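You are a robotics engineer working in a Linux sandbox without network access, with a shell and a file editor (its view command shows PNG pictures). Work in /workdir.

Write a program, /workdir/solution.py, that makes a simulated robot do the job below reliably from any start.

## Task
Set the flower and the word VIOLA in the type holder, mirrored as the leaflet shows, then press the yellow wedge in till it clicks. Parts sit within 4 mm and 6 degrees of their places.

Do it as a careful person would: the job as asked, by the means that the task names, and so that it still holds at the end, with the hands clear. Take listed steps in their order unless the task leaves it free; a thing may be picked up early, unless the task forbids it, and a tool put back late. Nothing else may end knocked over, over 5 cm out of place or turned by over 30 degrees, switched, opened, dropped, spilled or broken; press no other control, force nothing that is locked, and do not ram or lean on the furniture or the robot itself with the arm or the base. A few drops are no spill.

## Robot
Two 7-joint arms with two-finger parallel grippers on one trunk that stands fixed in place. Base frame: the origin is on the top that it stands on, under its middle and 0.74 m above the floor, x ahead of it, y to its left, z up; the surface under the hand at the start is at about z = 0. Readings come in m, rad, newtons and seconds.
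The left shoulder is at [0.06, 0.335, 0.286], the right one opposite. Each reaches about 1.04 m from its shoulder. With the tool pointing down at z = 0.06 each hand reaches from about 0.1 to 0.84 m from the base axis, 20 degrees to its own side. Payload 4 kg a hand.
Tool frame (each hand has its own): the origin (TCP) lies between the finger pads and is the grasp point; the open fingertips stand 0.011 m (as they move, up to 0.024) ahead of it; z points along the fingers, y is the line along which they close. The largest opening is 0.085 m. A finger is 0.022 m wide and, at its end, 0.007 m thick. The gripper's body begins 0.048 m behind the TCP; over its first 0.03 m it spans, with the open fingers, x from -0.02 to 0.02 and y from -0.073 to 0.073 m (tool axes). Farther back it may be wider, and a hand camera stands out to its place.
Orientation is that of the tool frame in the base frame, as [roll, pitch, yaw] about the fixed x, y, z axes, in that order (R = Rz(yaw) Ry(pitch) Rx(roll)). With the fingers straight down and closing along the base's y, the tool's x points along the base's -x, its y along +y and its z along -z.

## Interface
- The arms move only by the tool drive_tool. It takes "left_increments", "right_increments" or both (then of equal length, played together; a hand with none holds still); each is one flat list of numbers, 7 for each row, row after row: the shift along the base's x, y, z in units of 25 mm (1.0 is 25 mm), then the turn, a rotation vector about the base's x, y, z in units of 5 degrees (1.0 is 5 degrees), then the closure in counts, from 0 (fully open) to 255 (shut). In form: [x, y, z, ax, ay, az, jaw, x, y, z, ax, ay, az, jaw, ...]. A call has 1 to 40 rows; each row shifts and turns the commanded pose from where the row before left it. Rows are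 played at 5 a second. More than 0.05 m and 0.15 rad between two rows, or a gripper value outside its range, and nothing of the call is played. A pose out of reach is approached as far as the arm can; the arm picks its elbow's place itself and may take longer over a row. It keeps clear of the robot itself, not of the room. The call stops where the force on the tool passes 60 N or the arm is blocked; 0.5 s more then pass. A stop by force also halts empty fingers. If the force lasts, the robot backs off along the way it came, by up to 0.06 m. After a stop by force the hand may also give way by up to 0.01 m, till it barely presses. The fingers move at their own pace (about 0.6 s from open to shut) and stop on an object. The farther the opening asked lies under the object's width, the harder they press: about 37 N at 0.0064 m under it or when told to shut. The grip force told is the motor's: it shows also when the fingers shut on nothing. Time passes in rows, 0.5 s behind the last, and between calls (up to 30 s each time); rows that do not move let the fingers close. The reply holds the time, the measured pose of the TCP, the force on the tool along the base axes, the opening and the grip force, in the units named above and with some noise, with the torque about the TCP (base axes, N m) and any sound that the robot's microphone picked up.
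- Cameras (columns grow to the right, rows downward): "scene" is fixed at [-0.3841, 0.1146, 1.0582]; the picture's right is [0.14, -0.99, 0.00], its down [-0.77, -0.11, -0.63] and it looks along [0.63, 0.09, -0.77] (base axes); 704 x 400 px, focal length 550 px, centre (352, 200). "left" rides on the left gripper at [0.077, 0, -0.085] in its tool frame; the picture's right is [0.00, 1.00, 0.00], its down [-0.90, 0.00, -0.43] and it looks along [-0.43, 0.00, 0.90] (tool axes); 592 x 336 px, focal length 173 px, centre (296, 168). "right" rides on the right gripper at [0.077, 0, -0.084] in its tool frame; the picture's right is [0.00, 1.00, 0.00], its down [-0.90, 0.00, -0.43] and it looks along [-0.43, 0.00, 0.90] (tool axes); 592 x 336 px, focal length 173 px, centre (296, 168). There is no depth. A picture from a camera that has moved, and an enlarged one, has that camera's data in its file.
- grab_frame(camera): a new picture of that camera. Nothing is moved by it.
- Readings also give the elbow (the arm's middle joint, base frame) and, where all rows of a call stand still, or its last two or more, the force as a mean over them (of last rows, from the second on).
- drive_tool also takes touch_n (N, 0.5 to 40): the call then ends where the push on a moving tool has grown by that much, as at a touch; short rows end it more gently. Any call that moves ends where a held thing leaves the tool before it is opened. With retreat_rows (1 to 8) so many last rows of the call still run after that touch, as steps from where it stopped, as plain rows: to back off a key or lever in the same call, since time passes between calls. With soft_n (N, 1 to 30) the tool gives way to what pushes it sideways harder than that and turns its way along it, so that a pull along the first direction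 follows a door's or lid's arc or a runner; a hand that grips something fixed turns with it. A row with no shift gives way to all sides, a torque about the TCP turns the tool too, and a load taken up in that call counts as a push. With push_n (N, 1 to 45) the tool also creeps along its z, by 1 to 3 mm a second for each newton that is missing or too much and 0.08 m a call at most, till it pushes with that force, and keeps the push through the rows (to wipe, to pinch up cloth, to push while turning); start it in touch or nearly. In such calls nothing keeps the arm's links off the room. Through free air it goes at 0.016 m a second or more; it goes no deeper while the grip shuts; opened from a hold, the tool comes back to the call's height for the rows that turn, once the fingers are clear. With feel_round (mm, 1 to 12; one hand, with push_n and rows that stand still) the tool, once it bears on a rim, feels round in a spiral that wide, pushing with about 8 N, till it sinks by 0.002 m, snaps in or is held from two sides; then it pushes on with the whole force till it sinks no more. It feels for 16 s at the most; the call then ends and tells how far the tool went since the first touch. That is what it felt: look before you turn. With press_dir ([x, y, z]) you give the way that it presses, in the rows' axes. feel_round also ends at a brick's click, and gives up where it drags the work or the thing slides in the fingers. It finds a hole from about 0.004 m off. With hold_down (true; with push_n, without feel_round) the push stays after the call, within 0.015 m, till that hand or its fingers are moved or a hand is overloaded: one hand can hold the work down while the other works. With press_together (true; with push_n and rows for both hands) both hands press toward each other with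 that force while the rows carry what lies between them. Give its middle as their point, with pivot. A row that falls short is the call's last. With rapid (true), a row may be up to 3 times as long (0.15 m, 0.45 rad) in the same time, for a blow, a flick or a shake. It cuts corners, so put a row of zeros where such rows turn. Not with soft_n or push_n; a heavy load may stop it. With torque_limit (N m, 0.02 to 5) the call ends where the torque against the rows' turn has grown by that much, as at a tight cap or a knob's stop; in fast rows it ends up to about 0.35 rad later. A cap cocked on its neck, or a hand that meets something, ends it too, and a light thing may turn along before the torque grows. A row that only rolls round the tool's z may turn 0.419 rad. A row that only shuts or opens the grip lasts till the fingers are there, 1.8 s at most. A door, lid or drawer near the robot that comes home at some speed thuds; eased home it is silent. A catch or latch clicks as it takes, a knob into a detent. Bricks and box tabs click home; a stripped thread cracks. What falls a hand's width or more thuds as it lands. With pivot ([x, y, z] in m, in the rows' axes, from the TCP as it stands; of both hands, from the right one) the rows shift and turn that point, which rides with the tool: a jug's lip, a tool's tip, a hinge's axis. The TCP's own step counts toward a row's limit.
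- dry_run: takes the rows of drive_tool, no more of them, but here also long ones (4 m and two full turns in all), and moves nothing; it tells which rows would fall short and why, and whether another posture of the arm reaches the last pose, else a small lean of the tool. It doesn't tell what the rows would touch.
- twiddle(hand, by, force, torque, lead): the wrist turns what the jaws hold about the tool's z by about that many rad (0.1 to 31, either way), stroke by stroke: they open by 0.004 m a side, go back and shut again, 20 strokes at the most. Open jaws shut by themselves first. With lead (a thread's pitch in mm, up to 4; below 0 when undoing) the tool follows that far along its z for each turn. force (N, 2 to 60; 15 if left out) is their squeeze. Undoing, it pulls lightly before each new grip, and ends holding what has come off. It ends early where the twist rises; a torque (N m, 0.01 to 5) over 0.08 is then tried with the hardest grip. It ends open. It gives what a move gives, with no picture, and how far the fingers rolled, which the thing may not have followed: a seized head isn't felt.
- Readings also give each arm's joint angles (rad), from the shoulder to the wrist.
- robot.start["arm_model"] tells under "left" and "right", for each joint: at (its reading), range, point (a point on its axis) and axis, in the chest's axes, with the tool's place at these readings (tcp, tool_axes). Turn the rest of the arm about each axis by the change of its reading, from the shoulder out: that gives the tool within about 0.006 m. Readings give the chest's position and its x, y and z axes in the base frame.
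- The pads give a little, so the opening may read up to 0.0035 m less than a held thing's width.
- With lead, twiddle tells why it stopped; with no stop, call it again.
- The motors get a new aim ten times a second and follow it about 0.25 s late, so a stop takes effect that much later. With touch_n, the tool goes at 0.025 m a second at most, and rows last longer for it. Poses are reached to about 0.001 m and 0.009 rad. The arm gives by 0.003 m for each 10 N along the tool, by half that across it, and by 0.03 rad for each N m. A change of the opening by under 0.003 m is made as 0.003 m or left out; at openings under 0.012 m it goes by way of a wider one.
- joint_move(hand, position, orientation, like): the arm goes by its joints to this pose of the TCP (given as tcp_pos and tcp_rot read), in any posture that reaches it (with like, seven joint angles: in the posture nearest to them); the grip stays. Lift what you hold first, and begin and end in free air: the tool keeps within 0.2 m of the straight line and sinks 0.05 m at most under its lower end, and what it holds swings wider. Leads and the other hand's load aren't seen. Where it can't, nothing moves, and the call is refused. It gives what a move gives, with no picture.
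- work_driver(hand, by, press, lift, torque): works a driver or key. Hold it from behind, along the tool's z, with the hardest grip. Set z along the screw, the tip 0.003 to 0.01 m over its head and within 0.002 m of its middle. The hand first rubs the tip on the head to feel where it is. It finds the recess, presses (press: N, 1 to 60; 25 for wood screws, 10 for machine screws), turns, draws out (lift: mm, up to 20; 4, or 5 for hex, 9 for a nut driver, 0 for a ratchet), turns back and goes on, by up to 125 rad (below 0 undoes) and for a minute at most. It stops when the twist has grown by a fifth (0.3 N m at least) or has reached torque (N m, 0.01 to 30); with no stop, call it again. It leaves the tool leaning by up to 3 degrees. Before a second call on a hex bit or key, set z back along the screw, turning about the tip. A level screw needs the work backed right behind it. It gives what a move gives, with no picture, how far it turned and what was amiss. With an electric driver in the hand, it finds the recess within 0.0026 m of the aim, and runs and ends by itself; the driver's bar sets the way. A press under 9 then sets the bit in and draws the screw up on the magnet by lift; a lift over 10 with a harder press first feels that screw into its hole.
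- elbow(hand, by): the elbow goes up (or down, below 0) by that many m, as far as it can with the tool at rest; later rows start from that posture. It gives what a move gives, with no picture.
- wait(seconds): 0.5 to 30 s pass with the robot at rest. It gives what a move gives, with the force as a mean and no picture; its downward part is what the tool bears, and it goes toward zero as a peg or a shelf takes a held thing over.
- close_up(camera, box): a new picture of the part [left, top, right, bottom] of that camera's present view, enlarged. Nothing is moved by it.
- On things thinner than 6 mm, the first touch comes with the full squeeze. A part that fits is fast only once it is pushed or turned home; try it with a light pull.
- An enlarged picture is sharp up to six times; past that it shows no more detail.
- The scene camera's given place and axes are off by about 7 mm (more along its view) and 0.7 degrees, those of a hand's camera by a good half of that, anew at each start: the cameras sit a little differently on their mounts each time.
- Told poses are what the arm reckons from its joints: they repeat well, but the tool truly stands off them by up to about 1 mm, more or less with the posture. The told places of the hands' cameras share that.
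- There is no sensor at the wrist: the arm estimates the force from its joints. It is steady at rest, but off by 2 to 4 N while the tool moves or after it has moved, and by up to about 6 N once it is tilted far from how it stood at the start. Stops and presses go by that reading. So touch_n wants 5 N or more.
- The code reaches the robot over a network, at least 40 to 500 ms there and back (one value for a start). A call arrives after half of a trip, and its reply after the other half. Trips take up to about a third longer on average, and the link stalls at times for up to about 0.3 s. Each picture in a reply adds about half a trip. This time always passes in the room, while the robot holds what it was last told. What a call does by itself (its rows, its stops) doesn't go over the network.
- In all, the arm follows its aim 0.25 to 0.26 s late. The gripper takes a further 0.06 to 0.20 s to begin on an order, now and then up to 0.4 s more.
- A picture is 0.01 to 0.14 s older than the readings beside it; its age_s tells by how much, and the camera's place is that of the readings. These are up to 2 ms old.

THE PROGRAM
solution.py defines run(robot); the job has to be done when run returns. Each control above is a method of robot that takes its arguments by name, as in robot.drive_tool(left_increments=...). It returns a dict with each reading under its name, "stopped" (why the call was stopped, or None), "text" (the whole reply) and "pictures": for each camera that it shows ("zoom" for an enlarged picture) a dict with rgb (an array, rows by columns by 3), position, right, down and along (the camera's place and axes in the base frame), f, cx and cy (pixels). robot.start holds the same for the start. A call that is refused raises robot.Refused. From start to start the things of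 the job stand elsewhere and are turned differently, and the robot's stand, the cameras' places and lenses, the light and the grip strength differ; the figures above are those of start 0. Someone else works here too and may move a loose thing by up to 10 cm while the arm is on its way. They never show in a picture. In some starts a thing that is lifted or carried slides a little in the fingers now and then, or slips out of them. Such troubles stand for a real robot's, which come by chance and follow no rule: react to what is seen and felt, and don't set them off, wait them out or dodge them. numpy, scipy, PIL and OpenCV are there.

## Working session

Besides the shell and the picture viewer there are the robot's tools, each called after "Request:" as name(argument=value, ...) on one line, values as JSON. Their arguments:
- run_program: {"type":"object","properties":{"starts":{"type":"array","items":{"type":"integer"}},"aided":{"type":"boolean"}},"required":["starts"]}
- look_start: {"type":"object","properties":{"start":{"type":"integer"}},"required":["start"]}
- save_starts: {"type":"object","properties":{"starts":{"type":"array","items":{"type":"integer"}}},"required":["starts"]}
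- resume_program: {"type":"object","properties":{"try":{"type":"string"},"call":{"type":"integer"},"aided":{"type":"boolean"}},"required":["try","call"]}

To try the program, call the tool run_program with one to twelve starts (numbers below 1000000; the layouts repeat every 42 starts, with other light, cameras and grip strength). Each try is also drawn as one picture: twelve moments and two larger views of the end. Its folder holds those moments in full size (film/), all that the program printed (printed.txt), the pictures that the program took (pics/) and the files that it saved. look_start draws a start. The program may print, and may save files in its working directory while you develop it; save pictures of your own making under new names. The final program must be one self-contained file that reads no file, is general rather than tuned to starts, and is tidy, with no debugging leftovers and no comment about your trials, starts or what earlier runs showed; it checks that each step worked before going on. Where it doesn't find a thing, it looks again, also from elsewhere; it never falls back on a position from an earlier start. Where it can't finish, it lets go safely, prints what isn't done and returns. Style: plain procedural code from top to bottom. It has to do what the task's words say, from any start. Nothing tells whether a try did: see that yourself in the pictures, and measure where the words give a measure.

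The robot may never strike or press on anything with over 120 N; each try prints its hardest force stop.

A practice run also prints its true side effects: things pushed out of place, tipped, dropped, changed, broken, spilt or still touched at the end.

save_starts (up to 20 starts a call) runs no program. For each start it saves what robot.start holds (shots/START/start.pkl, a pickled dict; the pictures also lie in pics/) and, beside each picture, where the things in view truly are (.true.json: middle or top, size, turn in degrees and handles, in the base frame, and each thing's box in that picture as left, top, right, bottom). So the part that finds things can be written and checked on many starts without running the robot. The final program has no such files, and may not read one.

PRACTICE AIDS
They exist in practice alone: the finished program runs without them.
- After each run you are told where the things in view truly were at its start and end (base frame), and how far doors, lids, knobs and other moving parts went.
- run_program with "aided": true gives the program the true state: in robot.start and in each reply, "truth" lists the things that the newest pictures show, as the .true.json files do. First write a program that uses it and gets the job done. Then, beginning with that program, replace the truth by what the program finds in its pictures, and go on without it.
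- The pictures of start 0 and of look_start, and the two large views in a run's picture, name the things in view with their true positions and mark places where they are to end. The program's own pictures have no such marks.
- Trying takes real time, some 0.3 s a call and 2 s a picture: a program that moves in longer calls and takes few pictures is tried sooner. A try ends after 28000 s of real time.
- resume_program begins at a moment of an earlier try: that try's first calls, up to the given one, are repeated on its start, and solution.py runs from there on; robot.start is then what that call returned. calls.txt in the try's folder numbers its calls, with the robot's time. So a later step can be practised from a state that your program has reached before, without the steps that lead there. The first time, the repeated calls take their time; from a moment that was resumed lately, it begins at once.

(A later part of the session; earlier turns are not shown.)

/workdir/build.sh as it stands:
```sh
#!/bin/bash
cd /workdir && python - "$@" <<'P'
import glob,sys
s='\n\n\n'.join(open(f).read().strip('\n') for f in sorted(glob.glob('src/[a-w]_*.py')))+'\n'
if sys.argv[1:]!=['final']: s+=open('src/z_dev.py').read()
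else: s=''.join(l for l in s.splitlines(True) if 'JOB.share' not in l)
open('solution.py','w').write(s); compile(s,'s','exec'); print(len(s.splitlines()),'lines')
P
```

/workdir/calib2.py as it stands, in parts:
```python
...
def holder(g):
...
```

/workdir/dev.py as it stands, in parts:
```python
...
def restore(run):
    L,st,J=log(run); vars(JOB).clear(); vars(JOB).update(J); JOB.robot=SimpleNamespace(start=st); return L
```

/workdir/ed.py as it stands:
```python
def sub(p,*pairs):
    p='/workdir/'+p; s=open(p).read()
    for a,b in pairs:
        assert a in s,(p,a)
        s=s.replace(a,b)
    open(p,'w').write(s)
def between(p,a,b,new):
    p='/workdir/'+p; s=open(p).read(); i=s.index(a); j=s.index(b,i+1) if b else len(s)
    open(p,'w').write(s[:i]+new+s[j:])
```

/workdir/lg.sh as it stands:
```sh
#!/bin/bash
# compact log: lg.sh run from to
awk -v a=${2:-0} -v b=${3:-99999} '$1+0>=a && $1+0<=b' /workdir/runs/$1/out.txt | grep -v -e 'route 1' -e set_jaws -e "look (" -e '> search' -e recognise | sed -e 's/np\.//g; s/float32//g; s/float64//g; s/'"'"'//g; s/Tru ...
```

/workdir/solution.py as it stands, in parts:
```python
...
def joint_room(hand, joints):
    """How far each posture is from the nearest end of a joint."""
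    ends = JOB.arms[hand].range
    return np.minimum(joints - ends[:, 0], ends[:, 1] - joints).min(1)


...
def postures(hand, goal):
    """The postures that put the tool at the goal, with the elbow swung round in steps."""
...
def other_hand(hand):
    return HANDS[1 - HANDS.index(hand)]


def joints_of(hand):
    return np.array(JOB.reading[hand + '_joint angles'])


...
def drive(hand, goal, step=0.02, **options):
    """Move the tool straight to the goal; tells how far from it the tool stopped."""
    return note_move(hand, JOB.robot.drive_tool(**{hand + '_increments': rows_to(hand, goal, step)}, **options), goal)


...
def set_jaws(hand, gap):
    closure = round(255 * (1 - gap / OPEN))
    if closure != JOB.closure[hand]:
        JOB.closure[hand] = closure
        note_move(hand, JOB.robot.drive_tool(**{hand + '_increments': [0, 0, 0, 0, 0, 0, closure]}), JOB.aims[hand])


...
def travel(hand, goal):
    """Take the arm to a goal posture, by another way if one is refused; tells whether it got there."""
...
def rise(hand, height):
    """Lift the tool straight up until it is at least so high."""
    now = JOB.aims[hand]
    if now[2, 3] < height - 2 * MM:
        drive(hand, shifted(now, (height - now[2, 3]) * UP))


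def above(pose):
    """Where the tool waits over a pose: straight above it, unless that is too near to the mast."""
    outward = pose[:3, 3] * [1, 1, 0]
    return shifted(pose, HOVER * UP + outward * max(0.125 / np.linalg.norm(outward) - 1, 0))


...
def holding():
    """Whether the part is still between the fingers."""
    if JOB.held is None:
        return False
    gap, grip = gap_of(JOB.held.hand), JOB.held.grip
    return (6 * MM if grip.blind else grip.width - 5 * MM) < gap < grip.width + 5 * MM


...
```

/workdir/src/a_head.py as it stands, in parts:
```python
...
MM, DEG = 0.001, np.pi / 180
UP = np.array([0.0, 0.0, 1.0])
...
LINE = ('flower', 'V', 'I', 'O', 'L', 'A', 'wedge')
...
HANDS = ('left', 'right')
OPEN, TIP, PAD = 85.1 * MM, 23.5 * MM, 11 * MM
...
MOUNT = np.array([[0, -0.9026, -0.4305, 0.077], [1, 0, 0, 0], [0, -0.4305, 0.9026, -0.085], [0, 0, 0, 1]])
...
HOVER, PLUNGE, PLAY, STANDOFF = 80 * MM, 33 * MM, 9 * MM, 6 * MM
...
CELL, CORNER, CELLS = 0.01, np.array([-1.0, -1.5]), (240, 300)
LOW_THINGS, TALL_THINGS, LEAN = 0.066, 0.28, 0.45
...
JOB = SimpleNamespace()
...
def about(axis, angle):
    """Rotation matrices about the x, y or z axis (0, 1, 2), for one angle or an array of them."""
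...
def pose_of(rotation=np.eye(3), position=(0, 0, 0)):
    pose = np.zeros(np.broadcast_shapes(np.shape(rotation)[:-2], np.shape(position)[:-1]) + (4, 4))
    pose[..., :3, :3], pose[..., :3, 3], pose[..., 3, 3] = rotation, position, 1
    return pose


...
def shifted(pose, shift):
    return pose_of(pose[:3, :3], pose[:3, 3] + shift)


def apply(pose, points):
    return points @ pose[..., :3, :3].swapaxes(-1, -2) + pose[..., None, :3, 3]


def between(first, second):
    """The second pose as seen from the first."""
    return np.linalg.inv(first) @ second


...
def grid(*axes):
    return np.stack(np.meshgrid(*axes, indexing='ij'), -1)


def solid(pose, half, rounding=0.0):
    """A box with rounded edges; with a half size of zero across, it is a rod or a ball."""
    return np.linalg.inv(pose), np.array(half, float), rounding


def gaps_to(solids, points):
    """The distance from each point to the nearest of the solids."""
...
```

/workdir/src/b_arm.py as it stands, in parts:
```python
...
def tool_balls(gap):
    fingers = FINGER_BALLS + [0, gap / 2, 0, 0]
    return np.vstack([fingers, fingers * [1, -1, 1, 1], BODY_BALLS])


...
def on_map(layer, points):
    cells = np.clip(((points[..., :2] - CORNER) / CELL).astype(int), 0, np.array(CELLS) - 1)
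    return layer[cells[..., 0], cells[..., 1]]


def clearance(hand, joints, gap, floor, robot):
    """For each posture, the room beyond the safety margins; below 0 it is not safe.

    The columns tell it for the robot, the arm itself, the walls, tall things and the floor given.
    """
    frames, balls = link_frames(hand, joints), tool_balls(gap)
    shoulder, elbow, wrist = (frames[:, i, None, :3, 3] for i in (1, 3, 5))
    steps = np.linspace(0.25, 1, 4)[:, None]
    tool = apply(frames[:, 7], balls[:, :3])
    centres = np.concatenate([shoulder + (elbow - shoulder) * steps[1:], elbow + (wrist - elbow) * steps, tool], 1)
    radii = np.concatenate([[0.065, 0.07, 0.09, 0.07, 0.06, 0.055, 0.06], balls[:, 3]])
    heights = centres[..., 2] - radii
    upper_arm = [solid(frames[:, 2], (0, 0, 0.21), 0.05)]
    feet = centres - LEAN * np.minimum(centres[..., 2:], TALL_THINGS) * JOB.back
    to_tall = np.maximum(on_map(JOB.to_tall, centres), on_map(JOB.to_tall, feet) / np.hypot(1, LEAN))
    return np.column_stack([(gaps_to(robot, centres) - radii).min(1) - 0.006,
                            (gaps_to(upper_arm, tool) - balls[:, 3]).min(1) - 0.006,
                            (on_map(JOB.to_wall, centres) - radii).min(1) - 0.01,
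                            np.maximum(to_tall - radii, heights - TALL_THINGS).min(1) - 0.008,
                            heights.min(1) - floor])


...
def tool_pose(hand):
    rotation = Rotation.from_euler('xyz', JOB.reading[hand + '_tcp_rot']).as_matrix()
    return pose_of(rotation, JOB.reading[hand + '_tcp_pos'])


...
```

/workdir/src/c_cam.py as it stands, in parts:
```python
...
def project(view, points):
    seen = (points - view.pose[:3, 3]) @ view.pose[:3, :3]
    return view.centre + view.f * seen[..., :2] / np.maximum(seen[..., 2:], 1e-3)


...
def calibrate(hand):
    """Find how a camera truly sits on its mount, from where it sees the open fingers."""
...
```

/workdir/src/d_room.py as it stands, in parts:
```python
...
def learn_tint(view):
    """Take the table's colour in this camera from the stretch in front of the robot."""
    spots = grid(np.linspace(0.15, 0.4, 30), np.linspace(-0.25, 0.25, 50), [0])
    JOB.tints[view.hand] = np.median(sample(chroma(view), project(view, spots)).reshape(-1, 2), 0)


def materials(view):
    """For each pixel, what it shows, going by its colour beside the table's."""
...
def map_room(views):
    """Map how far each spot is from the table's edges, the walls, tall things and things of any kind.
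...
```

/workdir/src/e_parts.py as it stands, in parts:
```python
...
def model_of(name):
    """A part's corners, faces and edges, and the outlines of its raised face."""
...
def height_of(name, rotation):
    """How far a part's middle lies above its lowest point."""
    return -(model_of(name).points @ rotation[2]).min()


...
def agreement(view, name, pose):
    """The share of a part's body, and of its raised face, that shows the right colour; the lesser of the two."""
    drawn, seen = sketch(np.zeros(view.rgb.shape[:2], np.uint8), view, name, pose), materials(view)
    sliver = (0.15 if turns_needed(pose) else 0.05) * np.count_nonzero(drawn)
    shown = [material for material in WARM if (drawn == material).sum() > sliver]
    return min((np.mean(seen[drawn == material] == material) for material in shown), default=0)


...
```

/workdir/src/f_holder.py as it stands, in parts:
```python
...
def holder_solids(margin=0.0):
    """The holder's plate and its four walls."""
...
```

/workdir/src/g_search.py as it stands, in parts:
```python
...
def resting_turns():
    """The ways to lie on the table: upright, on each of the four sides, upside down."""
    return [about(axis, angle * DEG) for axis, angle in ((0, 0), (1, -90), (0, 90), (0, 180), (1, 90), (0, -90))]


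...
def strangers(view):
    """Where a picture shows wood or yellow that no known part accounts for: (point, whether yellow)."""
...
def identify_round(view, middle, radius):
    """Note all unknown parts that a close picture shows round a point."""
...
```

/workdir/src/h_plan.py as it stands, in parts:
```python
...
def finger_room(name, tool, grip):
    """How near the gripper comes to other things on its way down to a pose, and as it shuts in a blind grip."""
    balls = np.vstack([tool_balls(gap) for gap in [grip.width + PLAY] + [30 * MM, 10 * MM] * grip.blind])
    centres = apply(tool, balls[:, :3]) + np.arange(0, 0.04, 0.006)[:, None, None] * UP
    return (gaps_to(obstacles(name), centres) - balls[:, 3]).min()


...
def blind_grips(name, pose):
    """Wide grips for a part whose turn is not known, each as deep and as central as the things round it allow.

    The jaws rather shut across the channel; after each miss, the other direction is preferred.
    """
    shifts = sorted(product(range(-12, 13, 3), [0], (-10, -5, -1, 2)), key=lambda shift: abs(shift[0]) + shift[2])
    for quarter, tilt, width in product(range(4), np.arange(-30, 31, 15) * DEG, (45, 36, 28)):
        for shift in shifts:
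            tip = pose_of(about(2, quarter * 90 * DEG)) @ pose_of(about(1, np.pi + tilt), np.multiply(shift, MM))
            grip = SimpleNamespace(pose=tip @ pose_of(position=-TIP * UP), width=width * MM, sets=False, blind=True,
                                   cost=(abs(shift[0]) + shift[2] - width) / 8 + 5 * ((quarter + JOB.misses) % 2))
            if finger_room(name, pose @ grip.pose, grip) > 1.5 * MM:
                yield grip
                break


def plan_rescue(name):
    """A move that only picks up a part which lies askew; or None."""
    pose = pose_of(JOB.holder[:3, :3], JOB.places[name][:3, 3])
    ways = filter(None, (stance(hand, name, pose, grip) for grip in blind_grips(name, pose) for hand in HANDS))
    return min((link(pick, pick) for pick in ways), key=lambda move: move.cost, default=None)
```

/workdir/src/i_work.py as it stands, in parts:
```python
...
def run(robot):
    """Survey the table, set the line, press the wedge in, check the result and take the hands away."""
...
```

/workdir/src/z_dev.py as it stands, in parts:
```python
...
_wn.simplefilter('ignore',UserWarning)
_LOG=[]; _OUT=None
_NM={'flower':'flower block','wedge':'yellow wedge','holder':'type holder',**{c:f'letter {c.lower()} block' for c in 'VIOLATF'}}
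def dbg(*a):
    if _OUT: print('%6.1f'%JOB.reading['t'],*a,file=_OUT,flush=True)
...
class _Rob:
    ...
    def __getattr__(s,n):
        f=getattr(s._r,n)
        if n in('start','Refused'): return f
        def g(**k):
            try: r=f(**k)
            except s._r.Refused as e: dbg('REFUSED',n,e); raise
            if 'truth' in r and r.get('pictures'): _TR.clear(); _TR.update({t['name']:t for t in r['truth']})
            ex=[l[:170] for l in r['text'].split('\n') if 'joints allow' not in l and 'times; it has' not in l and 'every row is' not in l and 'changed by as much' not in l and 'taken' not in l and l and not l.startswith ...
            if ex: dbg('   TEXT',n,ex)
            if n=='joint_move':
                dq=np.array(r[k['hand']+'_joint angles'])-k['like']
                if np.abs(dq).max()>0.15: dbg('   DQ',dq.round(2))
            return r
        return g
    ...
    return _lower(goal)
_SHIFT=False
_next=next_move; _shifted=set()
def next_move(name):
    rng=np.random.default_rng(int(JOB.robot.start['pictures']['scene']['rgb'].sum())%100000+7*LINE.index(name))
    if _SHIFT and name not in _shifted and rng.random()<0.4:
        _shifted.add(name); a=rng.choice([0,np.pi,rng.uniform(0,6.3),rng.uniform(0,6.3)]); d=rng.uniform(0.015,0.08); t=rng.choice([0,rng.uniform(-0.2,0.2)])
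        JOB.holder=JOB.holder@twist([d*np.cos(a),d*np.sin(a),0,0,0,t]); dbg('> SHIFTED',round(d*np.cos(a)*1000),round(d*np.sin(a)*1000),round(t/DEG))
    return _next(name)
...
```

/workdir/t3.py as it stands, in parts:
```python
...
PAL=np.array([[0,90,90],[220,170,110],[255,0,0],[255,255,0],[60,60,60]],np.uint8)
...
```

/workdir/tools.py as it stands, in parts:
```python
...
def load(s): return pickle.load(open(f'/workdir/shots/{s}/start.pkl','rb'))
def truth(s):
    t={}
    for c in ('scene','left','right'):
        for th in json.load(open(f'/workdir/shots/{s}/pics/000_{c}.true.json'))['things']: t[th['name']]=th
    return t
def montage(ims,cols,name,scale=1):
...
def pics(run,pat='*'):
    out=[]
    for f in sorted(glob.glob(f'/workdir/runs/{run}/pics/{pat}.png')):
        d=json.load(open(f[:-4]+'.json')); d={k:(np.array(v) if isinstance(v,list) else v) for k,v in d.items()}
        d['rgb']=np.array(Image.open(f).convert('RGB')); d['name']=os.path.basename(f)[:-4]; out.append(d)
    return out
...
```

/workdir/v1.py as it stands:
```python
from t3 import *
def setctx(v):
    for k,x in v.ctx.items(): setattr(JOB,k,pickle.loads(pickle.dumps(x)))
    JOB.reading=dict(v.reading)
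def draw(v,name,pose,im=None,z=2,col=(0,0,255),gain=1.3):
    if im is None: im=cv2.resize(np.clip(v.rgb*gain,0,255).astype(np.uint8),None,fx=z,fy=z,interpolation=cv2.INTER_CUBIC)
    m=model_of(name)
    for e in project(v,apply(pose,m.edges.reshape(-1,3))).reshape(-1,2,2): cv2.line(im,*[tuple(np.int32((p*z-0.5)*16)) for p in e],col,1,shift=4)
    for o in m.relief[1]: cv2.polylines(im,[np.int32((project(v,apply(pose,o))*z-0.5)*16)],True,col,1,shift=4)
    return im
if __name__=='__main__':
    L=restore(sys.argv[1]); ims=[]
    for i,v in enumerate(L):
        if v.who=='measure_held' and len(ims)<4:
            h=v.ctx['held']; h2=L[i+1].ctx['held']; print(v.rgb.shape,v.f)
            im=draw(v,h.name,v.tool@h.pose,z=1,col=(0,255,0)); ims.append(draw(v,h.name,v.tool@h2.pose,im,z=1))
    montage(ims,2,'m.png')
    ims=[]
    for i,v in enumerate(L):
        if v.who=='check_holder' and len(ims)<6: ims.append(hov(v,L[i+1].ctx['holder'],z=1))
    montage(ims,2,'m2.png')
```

```bash
cd /workdir; ls runs/037_start1037/pics | grep png | tail -32 | tr '\n' ' '; tail -50 runs/037_start1037/calls.txt | tr '\n' ';'; python - <<'P'
import glob,cv2,numpy as np
fs=sorted(glob.glob('/workdir/runs/037_start1037/pics/*.png'))
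fs=[f for f in fs if 'scene' not in f][-40:]
import json
ims=[]
for f in fs:
    im=cv2.imread(f); 
    ims.append((f,im))
sel=[x for x in ims if 'zoom' in x[0]][-9:]
out=[]
for f,im in sel:
    im=cv2.resize(im,(444,252)); cv2.putText(im,f.split('/')[-1],(3,18),0,0.6,(0,255,255),2); out.append(im)
for f in sorted(glob.glob('/workdir/runs/037_start1037/film/*.png'))[-3:]:
    im=cv2.resize(cv2.imread(f),(444,252)); cv2.putText(im,f.split('/')[-1],(3,18),0,0.6,(0,255,255),2); out.append(im)
cv2.imwrite('/workdir/m.png',np.vstack([np.hstack(out[i:i+3]) for i in range(0,12,3)]))
P
```

```text
128_zoom.png 129_zoom.png 138_zoom.png 141_zoom.png 152_zoom.png 153_zoom.png 162_zoom.png 166_zoom.png 179_zoom.png 180_zoom.png 189_zoom.png 193_zoom.png 202_zoom.png 214_zoom.png 221_left.png 222_zoom.png 226_left.png 227_zoom.png 228_zoom.png 229_zoom.png 230_left.png 231_zoom.png 232_zoom.png 233_zoom.png 234_left.png 236_zoom.png 237_zoom.png 238_zoom.png 239_left.png 240_zoom.png 241_zoom.png 242_zoom.png 161 239.4 s joint_move;162 239.5 s dry_run;163 239.7 s close_up;164 241.5 s drive_tool;165 243.5 s drive_tool;166 244.6 s drive_tool;167 245.7 s drive_tool;168 246.9 s drive_tool;169 248.3 s joint_move;170 248.5 s dry_run;171 248.6 s close_up;172 250.4 s drive_tool;173 253.8 s drive_tool;174 254.9 s drive_tool;175 255.9 s drive_tool;176 257.2 s drive_tool;177 263.3 s drive_tool;178 267.9 s joint_move;179 271.8 s joint_move;180 272.0 s dry_run;181 272.2 s close_up;182 274.0 s drive_tool;183 276.0 s drive_tool;184 277.3 s drive_tool;185 278.4 s drive_tool;186 279.6 s drive_tool;187 283.3 s joint_move;188 283.5 s grab_frame;189 283.8 s close_up;190 288.2 s joint_move;191 290.6 s joint_move;192 290.7 s grab_frame;193 291.1 s close_up;194 291.8 s close_up;195 295.4 s close_up;196 297.5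 s grab_frame;197 297.9 s close_up;198 298.6 s close_up;199 302.1 s close_up;200 304.3 s grab_frame;201 304.7 s close_up;202 305.4 s close_up;203 309.0 s close_up;204 311.3 s grab_frame;205 311.6 s close_up;206 312.3 s close_up;207 315.8 s close_up;208 319.3 s joint_move;209 320.2 s joint_move;210 321.9 s drive_tool;
```

View /workdir/m.png

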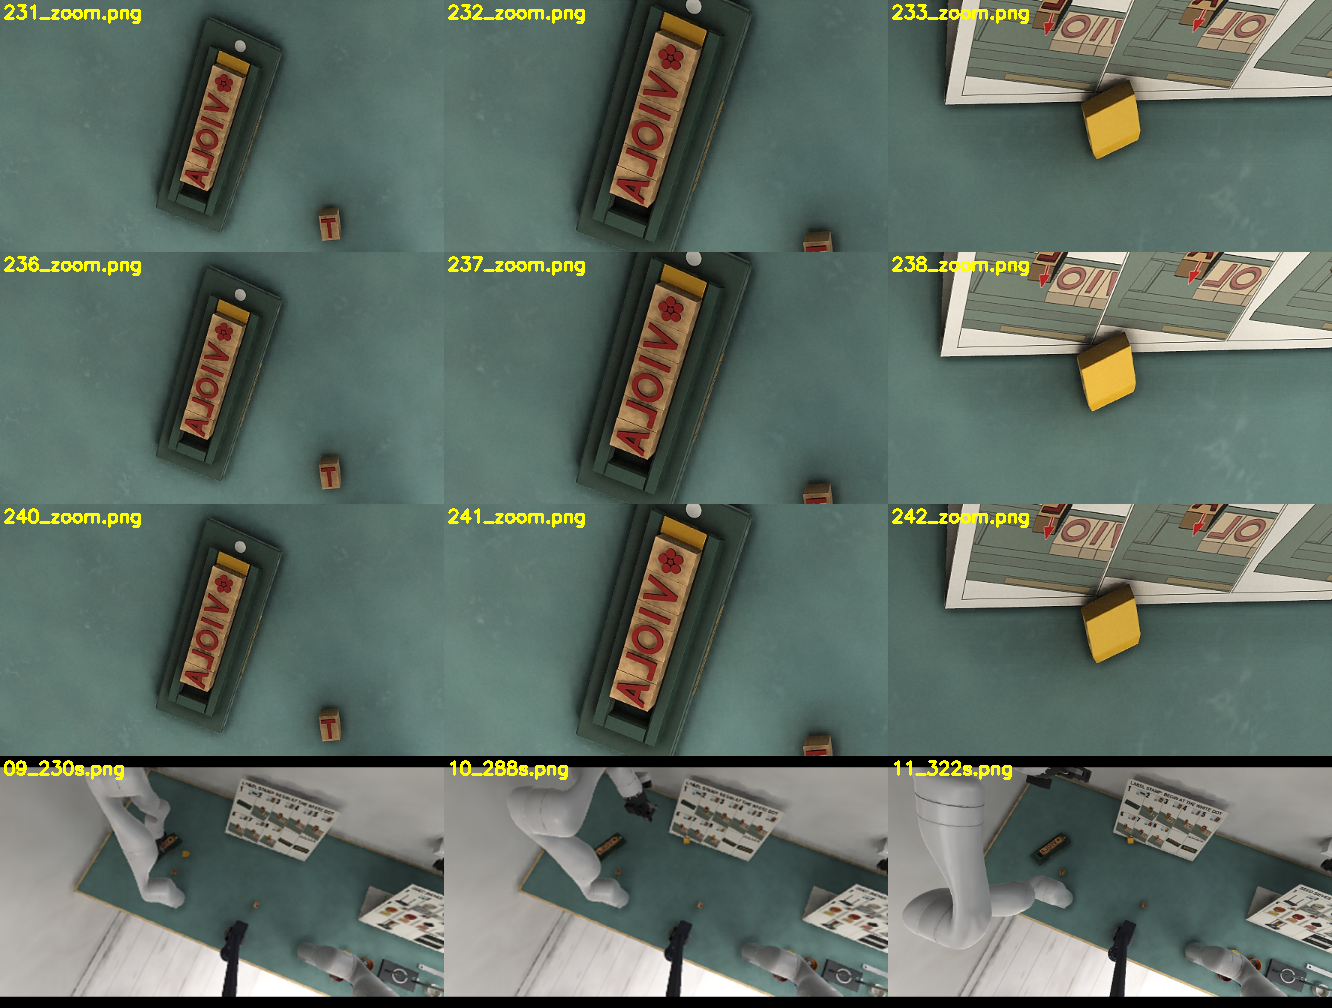

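```bash
cd /workdir; cat > t53.py <<'P'
from v1 import *
import json
L=restore('033_start113'); v=L[-1]; setctx(v)
tr=[x.truth for x in L if 'leaflet' in x.truth][0]; print(tr['leaflet'])
xs=np.arange(0.42,0.53,0.01)+0.005
for y in (0.161,0.1,0.0): print(y,[(round(x,3),round(float(on_map(JOB.to_tall,np.array([x,y,0]))),3)) for x in xs])
print(JOB.back)
JOB.set=list(LINE[:6]); JOB.barred=[]; JOB.misses=0; JOB.held=None
for x in (0.474,0.465,0.455,0.445,0.435):
    JOB.places={'wedge':pose_of(about(2,3*DEG),(x,0.161,0.015))}; t=time.time(); m=next_move('wedge'); print(x,m and (m.hand,m.sets,m.grip.blind,round(m.cost,1)),round(time.time()-t,1))
v=[x for x in L if x.who=='survey'][1]; im=cv2.resize(v.rgb,None,fx=2,fy=2)
cells = grid(*(CORNER[i] + (np.arange(CELLS[i]) + 0.5) * CELL for i in (0, 1)), [0])[:, :, 0]
for p in project(v,cells[JOB.to_tall==0]): cv2.circle(im,tuple(np.int32(p*2)),1,(255,0,255),-1)
cv2.imwrite('m.png',im[...,::-1])
P
python t53.py
```

```text
{'name': 'leaflet', 'centre': [0.584, 0.052, 0.133], 'size': [0.42, 0.193, 0.265], 'yaw': -89.0, 'tilt': 0, 'foot_top_z': [0.0, 0.265]}
0.161 [(np.float64(0.425), 0.07), (np.float64(0.435), 0.06), (np.float64(0.445), 0.05), (np.float64(0.455), 0.04), (np.float64(0.465), 0.03), (np.float64(0.475), 0.02), (np.float64(0.485), 0.01), (np.float64(0.495), 0.0), (np.float64(0.505), 0.0), (np.float64(0.515), 0.0), (np.float64(0.525), 0.0), (np.float64(0.535), 0.0)]
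0.1 [(np.float64(0.425), 0.07), (np.float64(0.435), 0.06), (np.float64(0.445), 0.05), (np.float64(0.455), 0.04), (np.float64(0.465), 0.03), (np.float64(0.475), 0.02), (np.float64(0.485), 0.01), (np.float64(0.495), 0.0), (np.float64(0.505), 0.0), (np.float64(0.515), 0.0), (np.float64(0.525), 0.0), (np.float64(0.535), 0.0)]
0.0 [(np.float64(0.425), 0.07), (np.float64(0.435), 0.06), (np.float64(0.445), 0.05), (np.float64(0.455), 0.04), (np.float64(0.465), 0.03), (np.float64(0.475), 0.02), (np.float64(0.485), 0.01), (np.float64(0.495), 0.0), (np.float64(0.505), 0.0), (np.float64(0.515), 0.0), (np.float64(0.525), 0.0), (np.float64(0.535), 0.0)]
[1. 0. 0.]
0.474 ('left', True, False, np.float64(3.2)) 0.4
0.465 ('left', True, False, np.float64(3.1)) 0.5
0.455 ('left', True, False, np.float64(2.8)) 0.4
0.445 ('left', True, False, np.float64(2.5)) 0.4
0.435 ('left', True, False, np.float64(2.3)) 0.4
```

View /workdir/m.png

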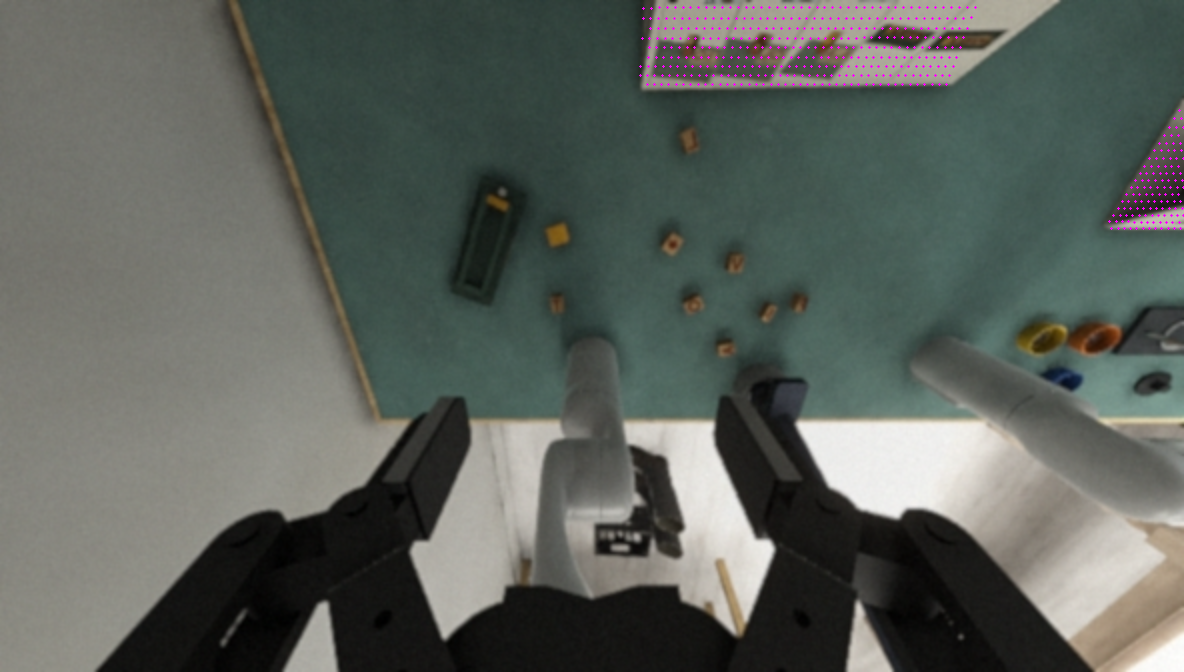

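Request:
save_starts(starts=[1037])

```text
shots/1037: start.pkl, pics/000_scene.true.json, pics/000_right.true.json, pics/000_left.true.json
```

```bash
cd /workdir; ls runs/037_start1037/pics | grep png | head -14 | tr '\n' ' '; cat runs/037_start1037/pics/242_zoom.json; head -22 runs/037_start1037/calls.txt | tr '\n' ';'; cat tools.py | head -30
```

```text
000_left.png 000_right.png 000_scene.png 009_zoom.png 010_left.png 013_left.png 014_zoom.png 015_right.png 017_right.png 018_zoom.png 019_zoom.png 021_zoom.png 022_zoom.png 023_zoom.png {"position": [0.3904, 0.3295, 0.579], "right": [0.0006, -1.0, 0.0029], "down": [-0.8993, 0.0007, 0.4373], "along": [-0.4373, -0.0028, -0.8993], "f": 1032.3, "cx": -71.8, "cy": 879.6, "age_s": 0.048}1 0.8 s drive_tool;2 1.9 s drive_tool;3 6.3 s joint_move;4 10.6 s joint_move;5 14.8 s joint_move;6 19.1 s joint_move;7 19.2 s close_up;8 20.0 s grab_frame;9 21.5 s joint_move;10 21.7 s grab_frame;11 21.9 s close_up;12 22.9 s grab_frame;13 24.4 s joint_move;14 24.5 s grab_frame;15 25.0 s close_up;16 25.5 s close_up;17 26.2 s close_up;18 27.2 s close_up;19 28.2 s close_up;20 29.2 s close_up;21 30.3 s close_up;22 31.4 s close_up;import pickle, json, numpy as np, cv2
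from PIL import Image
def load(s): return pickle.load(open(f'/workdir/shots/{s}/start.pkl','rb'))
def truth(s):
    t={}
    for c in ('scene','left','right'):
        for th in json.load(open(f'/workdir/shots/{s}/pics/000_{c}.true.json'))['things']: t[th['name']]=th
    return t
def montage(ims,cols,name,scale=1):
    h=max(i.shape[0] for i in ims); w=max(i.shape[1] for i in ims)
    rows=(len(ims)+cols-1)//cols
    M=np.zeros((rows*h,cols*w,3),np.uint8)
    for k,i in enumerate(ims):
        if i.ndim==2: i=np.dstack([i]*3)
        M[(k//cols)*h:(k//cols)*h+i.shape[0],(k%cols)*w:(k%cols)*w+i.shape[1]]=i
    if scale!=1: M=cv2.resize(M,None,fx=scale,fy=scale,interpolation=cv2.INTER_AREA if scale<1 else cv2.INTER_CUBIC)
    Image.fromarray(M).save(name)
import glob,os
def pics(run,pat='*'):
    out=[]
    for f in sorted(glob.glob(f'/workdir/runs/{run}/pics/{pat}.png')):
        d=json.load(open(f[:-4]+'.json')); d={k:(np.array(v) if isinstance(v,list) else v) for k,v in d.items()}
        d['rgb']=np.array(Image.open(f).convert('RGB')); d['name']=os.path.basename(f)[:-4]; out.append(d)
    return out
def label(p,gain=1):
    im=np.clip(p['rgb']*float(gain),0,255).astype(np.uint8).copy(); cv2.putText(im,p['name'],(3,14),0,0.5,(255,255,0),1); return im
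def proj(p,X):
    v=np.asarray(X,float)-p['position']; z=v@p['along']
    return np.stack([p['cx']+p['f']*(v@p['right'])/z,p['cy']+p['f']*(v@p['down'])/z],-1)
def ray(p,u,v):
```

```bash
cd /workdir; cat > t54.py <<'P'
from v1 import *
L=restore('033_start113'); setctx(L[-1]); st=load(1037)
P={p['name']:p for p in pics('037_start1037')}
def mk(n,hand):
    p=P[n]; s=st['pictures'][hand]; JOB.reading=st
    off=between(tool_pose(hand),pose_of(position=s['position']))[:3,3]
    R=Rotation.from_matrix(np.column_stack([p['right'],p['down'],p['along']])@MOUNT[:3,:3].T).as_matrix()
    tool=pose_of(R,p['position']-R@off)
    return SimpleNamespace(hand=hand,rgb=p['rgb'],tool=tool,pose=tool@JOB.mounts[hand],f=p['f'],centre=np.array([p['cx'],p['cy']]))
JOB.mounts=dict.fromkeys(HANDS,MOUNT)
for hand,n in (('left','009_zoom'),('right','014_zoom')):
    import dev; dev.calibrate.__globals__['look']=lambda h,b=None: mk(n,hand); print(calibrate(hand))
V=[mk('010_left','left'),mk('013_left','left'),mk('015_right','right'),mk('017_right','right')]
learn_tint(V[1]); learn_tint(V[3]); map_room(V); JOB.reading=dict(L[-1].reading)
if __name__=='__main__':
    xs=np.arange(0.42,0.53,0.01)+0.005
    for y in (0.19,0.161,0.1,0.0): print(y,[round(float(on_map(JOB.to_tall,np.array([x,y,0]))),3) for x in xs])
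    v=mk('242_zoom','left'); JOB.reading=dict(L[-1].reading); JOB.set=list(LINE[:6]); JOB.barred=[]; JOB.misses=0; JOB.held=None; JOB.places={}; JOB.earlier={}
    print(strangers(v)); identify_round(v,np.array([0.474,0.161,0.015]),0.04); print({n:(ps(p),agreement(v,n,p)) for n,p in JOB.places.items()})
    print(next_move('wedge'))
    cv2.imwrite('m.png',draw(v,'wedge',JOB.places['wedge'],z=2)[...,::-1])
    pickle.dump({k:getattr(JOB,k) for k in ('to_tall','to_thing','to_wall','to_edge','back')},open('map1037.pkl','wb'))
P
python t54.py
```

```text
True
True
0.19 [0.07, 0.06, 0.05, 0.04, 0.03, 0.02, 0.01, 0.0, 0.0, 0.0, 0.0, 0.0]
0.161 [0.07, 0.06, 0.05, 0.04, 0.03, 0.02, 0.01, 0.0, 0.0, 0.0, 0.0, 0.0]
0.1 [0.07, 0.06, 0.05, 0.04, 0.03, 0.02, 0.01, 0.0, 0.0, 0.0, 0.0, 0.0]
0.0 [0.07, 0.06, 0.05, 0.04, 0.03, 0.02, 0.01, 0.0, 0.0, 0.0, 0.0, 0.0]
[(array([0.47910966, 0.16037041, 0.013     ]), np.True_)]
{'wedge': ('(480.4 158.6 7.7|-159.1 -90.0 0.0)', np.float64(0.9131051604894485))}
None<sys>:0: UserWarning: Gimbal lock detected. Setting third angle to zero since it is not possible to uniquely determine all angles.
```

View /workdir/m.png

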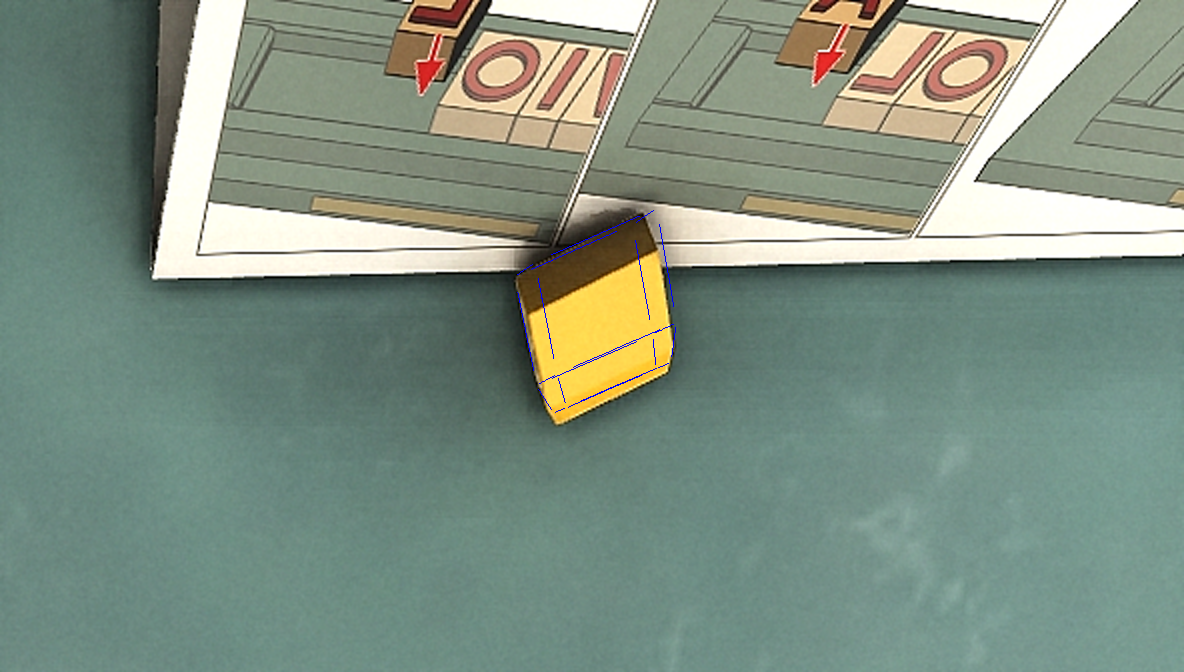

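```bash
cd /workdir; cat > t55.py <<'P'
from v1 import *
from multiprocessing import Pool
import warnings; warnings.simplefilter('ignore')
def one(run):
    L=restore(run); setctx(L[-1]); rng=np.random.default_rng(int(run.split('start')[1])); out=[]
    lf=[x.truth['leaflet'] for x in L if 'leaflet' in x.truth and np.hypot(*x.truth['leaflet']['centre'][:2])<0.75][0]
    R=about(2,lf['yaw']*DEG); n=R[:,1]*np.sign(R[:,1]@np.array(lf['centre'])); c=np.array(lf['centre'])*[1,1,0]
    cells=grid(*(CORNER[i]+(np.arange(CELLS[i])+0.5)*CELL for i in (0,1)),[0])[:,:,0]
    wall=cells[(JOB.to_wall>0.012)&(JOB.to_wall<0.03)&(JOB.to_edge>0.01)&(JOB.to_tall>0.1)&(np.linalg.norm(cells-JOB.holder[:3,3],axis=2)<0.45)]
    for k in range(8):
        name=rng.choice(LINE); rest=resting_turns()[rng.integers(4)]; rot=about(2,rng.uniform(0,6.3))@rest
        if k<5:
            ext=(model_of(name).points@rot.T@n).max(); p=c-n*(0.0965+ext+rng.uniform(-0.004,0.006))+R[:,0]*rng.uniform(-0.2,0.2); kind='leaf'
        elif len(wall): p=wall[rng.integers(len(wall))]; kind='wall'
        else: continue
        JOB.set=list(LINE[:LINE.index(name)]); JOB.barred=[]; JOB.misses=0; JOB.held=None
        JOB.places={name:pose_of(rot,p+height_of(name,rot)*UP)}; t=time.time(); m=next_move(name)
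        out.append((kind,'none' if m is None else 'blind' if m.grip.blind else 'plan',round(time.time()-t,1),run,name,(p[:2]*1000).round().tolist(),round(float(on_map(JOB.to_tall if k<5 else JOB.to_wall,p)),3)))
    return out
if __name__=='__main__':
    runs=[os.path.basename(d) for d in sorted(glob.glob('runs/028_*')+glob.glob('runs/033_*'))]
    A=sum(Pool(2).map(one,runs),[])
    from collections import Counter
    print(sorted(Counter(a[:2] for a in A).items()),max(a[2] for a in A))
    if len(sys.argv)>1:
        for a in A:
            if a[1]=='none': print(a)
P
timeout 570 python t55.py
```

```text
[(('leaf', 'blind'), 8), (('leaf', 'none'), 6), (('leaf', 'plan'), 86), (('wall', 'blind'), 1), (('wall', 'none'), 2), (('wall', 'plan'), 3)] 12.0
```

```bash
cd /workdir; cat > t56.py <<'P'
from v1 import *
ims=[]
for run in [os.path.basename(d) for d in sorted(glob.glob('runs/028_*')+glob.glob('runs/033_*'))]:
    L=restore(run); v=[x for x in L if x.who=='survey'][1]
    lf=[x.truth['leaflet'] for x in L if 'leaflet' in x.truth and np.hypot(*x.truth['leaflet']['centre'][:2])<0.75][0]
    c=project(v,np.array(lf['centre'])*[0.82,0.82,0]).astype(int)
    im=cv2.copyMakeBorder(PAL[materials(v)],*[100]*4,0); ims.append(im[c[1]+60:c[1]+140,c[0]:c[0]+200])
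montage(ims,5,'m.png',1.2)
P
python t56.py
```

```text
(no output)
```

View /workdir/m.png

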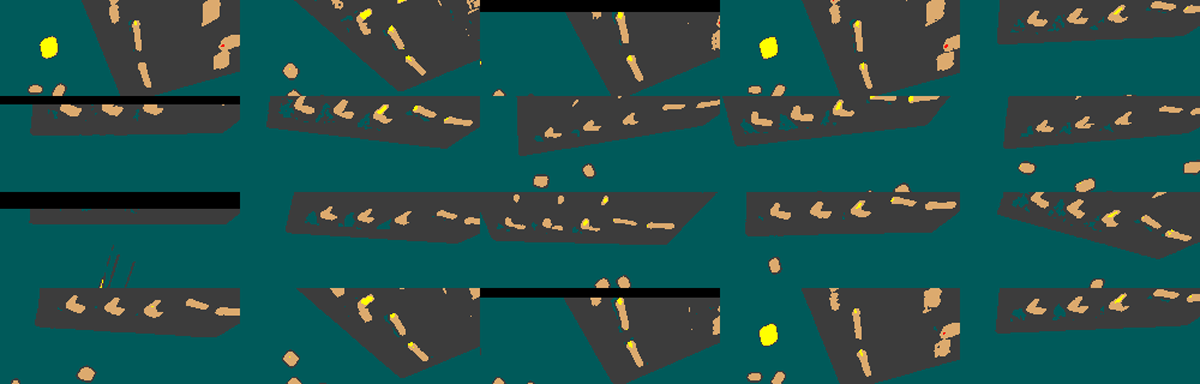

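```bash
cd /workdir; cp -r src /tmp/src_bak6; python - <<'P'
from ed import *
sub('src/b_arm.py',
('''def clearance(hand, joints, gap, floor, robot):''','''def room_round(centres, radii, floor):
    """For each set of balls, the room beyond the safety margins to the walls, tall things and the floor given."""
    heights = centres[..., 2] - radii
    feet = centres - LEAN * np.minimum(centres[..., 2:], TALL_THINGS) * JOB.back
    to_tall = np.maximum(on_map(JOB.to_tall, centres), on_map(JOB.to_tall, feet) / np.hypot(1, LEAN))
    return np.stack([on_map(JOB.to_wall, centres) - radii - 0.01,
                     np.maximum(to_tall - radii, heights - TALL_THINGS) - 0.008, heights - floor], -1).min(-2)


def clearance(hand, joints, gap, floor, robot):'''),
('''    heights = centres[..., 2] - radii
    upper_arm = [solid(frames[:, 2], (0, 0, 0.21), 0.05)]
    feet = centres - LEAN * np.minimum(centres[..., 2:], TALL_THINGS) * JOB.back
    to_tall = np.maximum(on_map(JOB.to_tall, centres), on_map(JOB.to_tall, feet) / np.hypot(1, LEAN))
''','''    upper_arm = [solid(frames[:, 2], (0, 0, 0.21), 0.05)]
'''),
('''                            (gaps_to(upper_arm, tool) - balls[:, 3]).min(1) - 0.006,
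                            (on_map(JOB.to_wall, centres) - radii).min(1) - 0.01,
                            np.maximum(to_tall - radii, heights - TALL_THINGS).min(1) - 0.008,
                            heights.min(1) - floor])''','''                            (gaps_to(upper_arm, tool) - balls[:, 3]).min(1) - 0.006, room_round(centres, radii, floor)])'''))
sub('src/h_plan.py',
('''            if finger_room(name, pose @ grip.pose, grip) > 1.5 * MM:
''','''            low, balls = pose @ grip.pose, tool_balls(grip.width + PLAY)
            if room_round(apply(low, balls[:, :3]), balls[:, 3], 0).min() > 0 and finger_room(name, low, grip) > 1.5 * MM:
'''),
('''    The jaws rather shut across the channel; after each miss, the other direction is preferred.''','''    The jaws rather shut along the y of the pose; after each miss, the other direction is preferred.'''),
('''    """A move that only picks up a part which lies askew; or None."""
    pose = pose_of(JOB.holder[:3, :3], JOB.places[name][:3, 3])
''','''    """A move that only picks up a part which lies askew, square to the holder or, far from it, the table; or None."""
    middle, table = JOB.places[name][:3, 3], np.column_stack([JOB.back, np.cross(UP, JOB.back), UP])
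    pose = pose_of(JOB.holder[:3, :3] if gaps_to(holder_solids(), middle[None]) < 0.04 else table, middle)
'''))
sub('src/h_plan.py',('''            if room_round(apply(low, balls[:, :3]), balls[:, 3], 0).min() > 0 and finger_room(name, low, grip) > 1.5 * MM:
''','''            clear = room_round(apply(low, balls[:, :3]), balls[:, 3], 0).min() > 0
            if clear and finger_room(name, low, grip) > 1.5 * MM:
'''))
P
cat >> t54.py <<'P'
    for dx in (0,0.003,0.006,0.009):
        p=JOB.places['wedge']; JOB.places['wedge']=shifted(p,(dx,0,0)); m=next_move('wedge'); JOB.places['wedge']=p
        print(dx,m and (m.hand,m.grip.blind,m.grip.width,ps(m.start@m.grip.pose@pose_of(position=TIP*UP))))
P
python t54.py 2>&1 | tail -6 | cut -c1-200; sed -i 's/rng.uniform(-0.004,0.006)/rng.uniform(-0.010,0.003)/; s/axis=2)<0.45/axis=2)<0.7/' t55.py; timeout 500 python t55.py v
```

```text
        3.09726994e-01,  4.00140400e-01,  2.39458699e+00]), second=array([ 4.73434068e-01,  4.70537516e-01, -1.12918610e-03,  2.05410715e+00,
        3.09726994e-01,  4.00140400e-01,  2.39458699e+00]), cost=np.float64(-8.465140942103876), sets=False)
0 ('left', True, 0.045, '(477.4 158.6 2.7|180.0 15.0 180.0)')
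0.003 ('left', True, 0.045, '(477.4 158.6 2.7|180.0 15.0 180.0)')
0.006 ('left', True, 0.045, '(477.4 158.6 2.7|180.0 15.0 180.0)')
0.009 ('left', True, 0.045, '(477.4 158.6 2.7|180.0 15.0 180.0)')
[(('leaf', 'blind'), 47), (('leaf', 'none'), 1), (('leaf', 'plan'), 52), (('wall', 'blind'), 31), (('wall', 'none'), 14), (('wall', 'plan'), 15)] 13.4
('leaf', 'none', 1.4, '028_start74', np.str_('wedge'), [551.0, 182.0], 0.0)
('wall', 'none', 0.4, '028_start75', np.str_('I'), [955.0, 385.0], 0.028)
('wall', 'none', 0.4, '028_start76', np.str_('I'), [955.0, 395.0], 0.021)
('wall', 'none', 0.7, '028_start77', np.str_('I'), [105.0, 455.0], 0.02)
('wall', 'none', 0.9, '028_start80', np.str_('L'), [-15.0, 545.0], 0.03)
('wall', 'none', 0.7, '028_start80', np.str_('I'), [75.0, 555.0], 0.02)
('wall', 'none', 0.8, '028_start80', np.str_('A'), [125.0, 555.0], 0.02)
('wall', 'none', 0.8, '028_start81', np.str_('I'), [-35.0, 655.0], 0.02)
('wall', 'none', 0.8, '028_start83', np.str_('I'), [65.0, 565.0], 0.019)
('wall', 'none', 0.8, '028_start92', np.str_('A'), [615.0, 495.0], 0.03)
('wall', 'none', 0.7, '033_start114', np.str_('O'), [115.0, 405.0], 0.02)
('wall', 'none', 0.8, '033_start114', np.str_('O'), [55.0, 395.0], 0.03)
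('wall', 'none', 1.1, '033_start115', np.str_('I'), [35.0, 645.0], 0.03)
('wall', 'none', 0.8, '033_start119', np.str_('A'), [95.0, 445.0], 0.03)
('wall', 'none', 0.9, '033_start119', np.str_('L'), [5.0, 455.0], 0.02)
```

```bash
cd /workdir; python - <<'P'
from ed import *
sub('src/z_dev.py',
('''_SHIFT=False
''','''_LEAF=False
_take=take
def take(name,move):
    r=_take(name,move); seed=int(JOB.robot.start['pictures']['scene']['rgb'].sum())%100000
    if _LEAF and r and name not in _dropped and name in (LINE[seed%6],'wedge'):
        _dropped.add(name); rng=np.random.default_rng(seed+LINE.index(name)); hand=JOB.held.hand
        lf=[x.truth['leaflet'] for x in _LOG if 'leaflet' in x.truth and np.hypot(*x.truth['leaflet']['centre'][:2])<0.75][0]
        R=about(2,lf['yaw']*DEG); n=R[:,1]*np.sign(R[:,1]@np.array(lf['centre'])); c=np.array(lf['centre'])*[1,1,0]
        for _ in range(40):
            p=c-n*(0.0965+rng.uniform(0.001,0.012))+R[:,0]*rng.uniform(-0.18,0.18)+UP*rng.uniform(0.035,0.05)
            low=pose_of(about(2,np.arctan2(n[1],n[0])+rng.uniform(-0.5,0.5))@about(1,np.pi-rng.uniform(0,0.4)),p)
            q=postures(hand,above(low))
            if len(q)==0: continue
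            q=q[(clearance(hand,q,0.03,0.05,JOB.parked[other_hand(hand)]).min(1)>0.005)&(joint_room(hand,q)>0.3)]
            if len(q) and travel(hand,q[np.abs(q-joints_of(hand)).sum(1).argmin()]) and holding():
                drive(hand,low,0.01); dbg('> FORCEDROP'); set_jaws(hand,JOB.held.grip.width+0.008); rise(hand,0.135); set_jaws(hand,0); return False
            if not holding(): return False
    return r
_RESUME=False
if _RESUME:
    _survey=survey
    def survey():
        _survey(); vars(JOB).update(_pk.load(open('/workdir/map1037.pkl','rb'))); JOB.set=list(LINE[:6]); JOB.places={n:p for n,p in JOB.places.items() if n in 'TF'}
_SHIFT=False
'''),
("        if n in('start','Refused'): return f\n","""        if n=='start' and _RESUME:
            s0=_pk.load(open('/workdir/shots/1037/start.pkl','rb')); return {**s0,**{k:v for k,v in f.items() if k!='pictures'}}
        if n in('start','Refused'): return f
"""))
P
sed -i 's/^_RESUME=False/_RESUME=True/' src/z_dev.py; ./build.sh; python - <<'P'
import pickle,base64,zlib,re
s=open('/workdir/solution.py').read()
def emb(o): return "_pk.loads(__import__('zlib').decompress(__import__('base64').b64decode('%s')))"%base64.b64encode(zlib.compress(pickle.dumps(o))).decode()
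s=s.replace("_pk.load(open('/workdir/map1037.pkl','rb'))",emb(pickle.load(open('/workdir/map1037.pkl','rb'))))
st=pickle.load(open('/workdir/shots/1037/start.pkl','rb'))
for p in st['pictures'].values(): p['rgb']=p['rgb']*0
s=s.replace("s0=_pk.load(open('/workdir/shots/1037/start.pkl','rb'))","s0=_S0").replace("_LOG=[]; _OUT=None","_LOG=[]; _OUT=None; _S0="+emb(st))
open('/workdir/solution.py','w').write(s); print(len(s))
P
```

```text
1618 lines
421783
```

Request:
resume_program(try="037_start1037", call=210, aided=true)

```text
start 1037: the program ran to its end; ended at 502 s after 117 calls; force stops 0; side effects: none; picture: runs/039_start1037/film.png
truly, at the start (base frame, m): type holder middle [0.275, 0.501, 0.014], turned -24.0 degrees; flower block middle [0.28, 0.202, 0.013], turned -122.0 degrees; letter v block middle [0.248, 0.095, 0.013], turned -92.0 degrees; letter i block middle [0.161, 0.022, 0.013], turned 72.0 degrees; letter o block middle [0.176, 0.155, 0.013], turned -151.0 degrees; letter l block middle [0.423, 0.191, 0.013], turned -68.0 degrees; letter a block middle [0.09, 0.084, 0.013], turned 11.0 degrees; yellow wedge middle [0.293, 0.384, 0.008], turned -76.0 degrees; leaflet middle [0.584, 0.052, 0.133], turned -89.0 degrees; letter f block middle [0.178, -0.03, 0.013], turned -96.0 degrees; letter t block middle [0.178, 0.39, 0.013], turned -86.0 degrees
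truly, at the end (base frame, m): type holder middle [0.275, 0.501, 0.014], turned -24.0 degrees; flower block middle [0.326, 0.477, 0.029], turned -24.0 degrees; letter v block middle [0.307, 0.486, 0.029], turned -24.0 degrees; letter i block middle [0.292, 0.493, 0.029], turned 156.0 degrees; letter o block middle [0.276, 0.5, 0.029], turned 156.0 degrees; letter l block middle [0.257, 0.508, 0.029], turned -24.0 degrees; letter a block middle [0.24, 0.517, 0.029], turned -24.0 degrees; yellow wedge middle [0.221, 0.525, 0.031], turned 155.0 degrees
The wedge slipped out of the fingers and is sought again.
The line is set and the wedge has clicked.
```

```bash
cd /workdir; python sm.py 039 | sed -E 's/>inspect( ok\([^)]*\)){7}/>inspect7/; s/>inspect( ok\([^)]*\))*/>insp/g' | cut -c1-600; W=190 ./lg.sh 039_start1037 340 400 | grep -E 'identify|next_move|drive|take' | tail -9; sed -i 's/^_RESUME=True/_RESUME=False/; s/^_LEAF=False/_LEAF=True/' src/z_dev.py; ./build.sh
```

```text
039_start1037 
  337:w[lx -15 BLIND45] notake 353:[lx 0 BLIND45] >put_aside SLIP notravel nodown >review >insp 376:[l 0] notake 384:[lx -40>50] h1.5 420:[lx -40>50] slid(0.0,0.0,-0) h2.9 458:[l 0] h0.4 ok(0.0) >press_wedge {['heard: snap']} >insp7 >let_go END t501.8 cpu24
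 364.6 take (wedge, True) 
 375.5 identify [536.0, 349.0] True None [(wedge, (534.3 349.0 14.8|-0.0 -0.0 22.5), 0.98, TE(1.3 -1.0|-0.5) z15.0)]
 375.5 next_move (wedge, left, sets, 28, 0, 0, (534.3 349.0 14.8|0.0 0.0 -157.5), (224.4 521.8 31.0|-0.0 -0.0 -23.9), 2.4) 
 384.4 identify [535.0, 350.0] True None [(wedge, (534.6 350.4 14.8|-180.0 -0.0 22.8), 0.98, TE(1.6 0.4|-0.2) z15.0)]
 384.4 take (wedge, False) 
 384.4 next_move (wedge, left, STAGE, 16, -40, 50, (534.6 350.4 14.8|-180.0 -0.0 22.8), (400.0 350.0 13.8|-90.0 0.0 180.0), 3.5) 
 391.1 identify [532.0, 353.0] True None [(wedge, (532.6 351.7 14.8|180.0 -0.0 22.2), 0.99, TE(-0.4 1.7|-0.8) z15.0)]
 395.3 drive (l, z28.2, err, [0.1, -0.3, -0.5], F, [-1.1, 0.4, -2.6], gap, 0.0248, , {touch_n: 7}) 
 398.6 take (wedge, True) 
1618 lines
```

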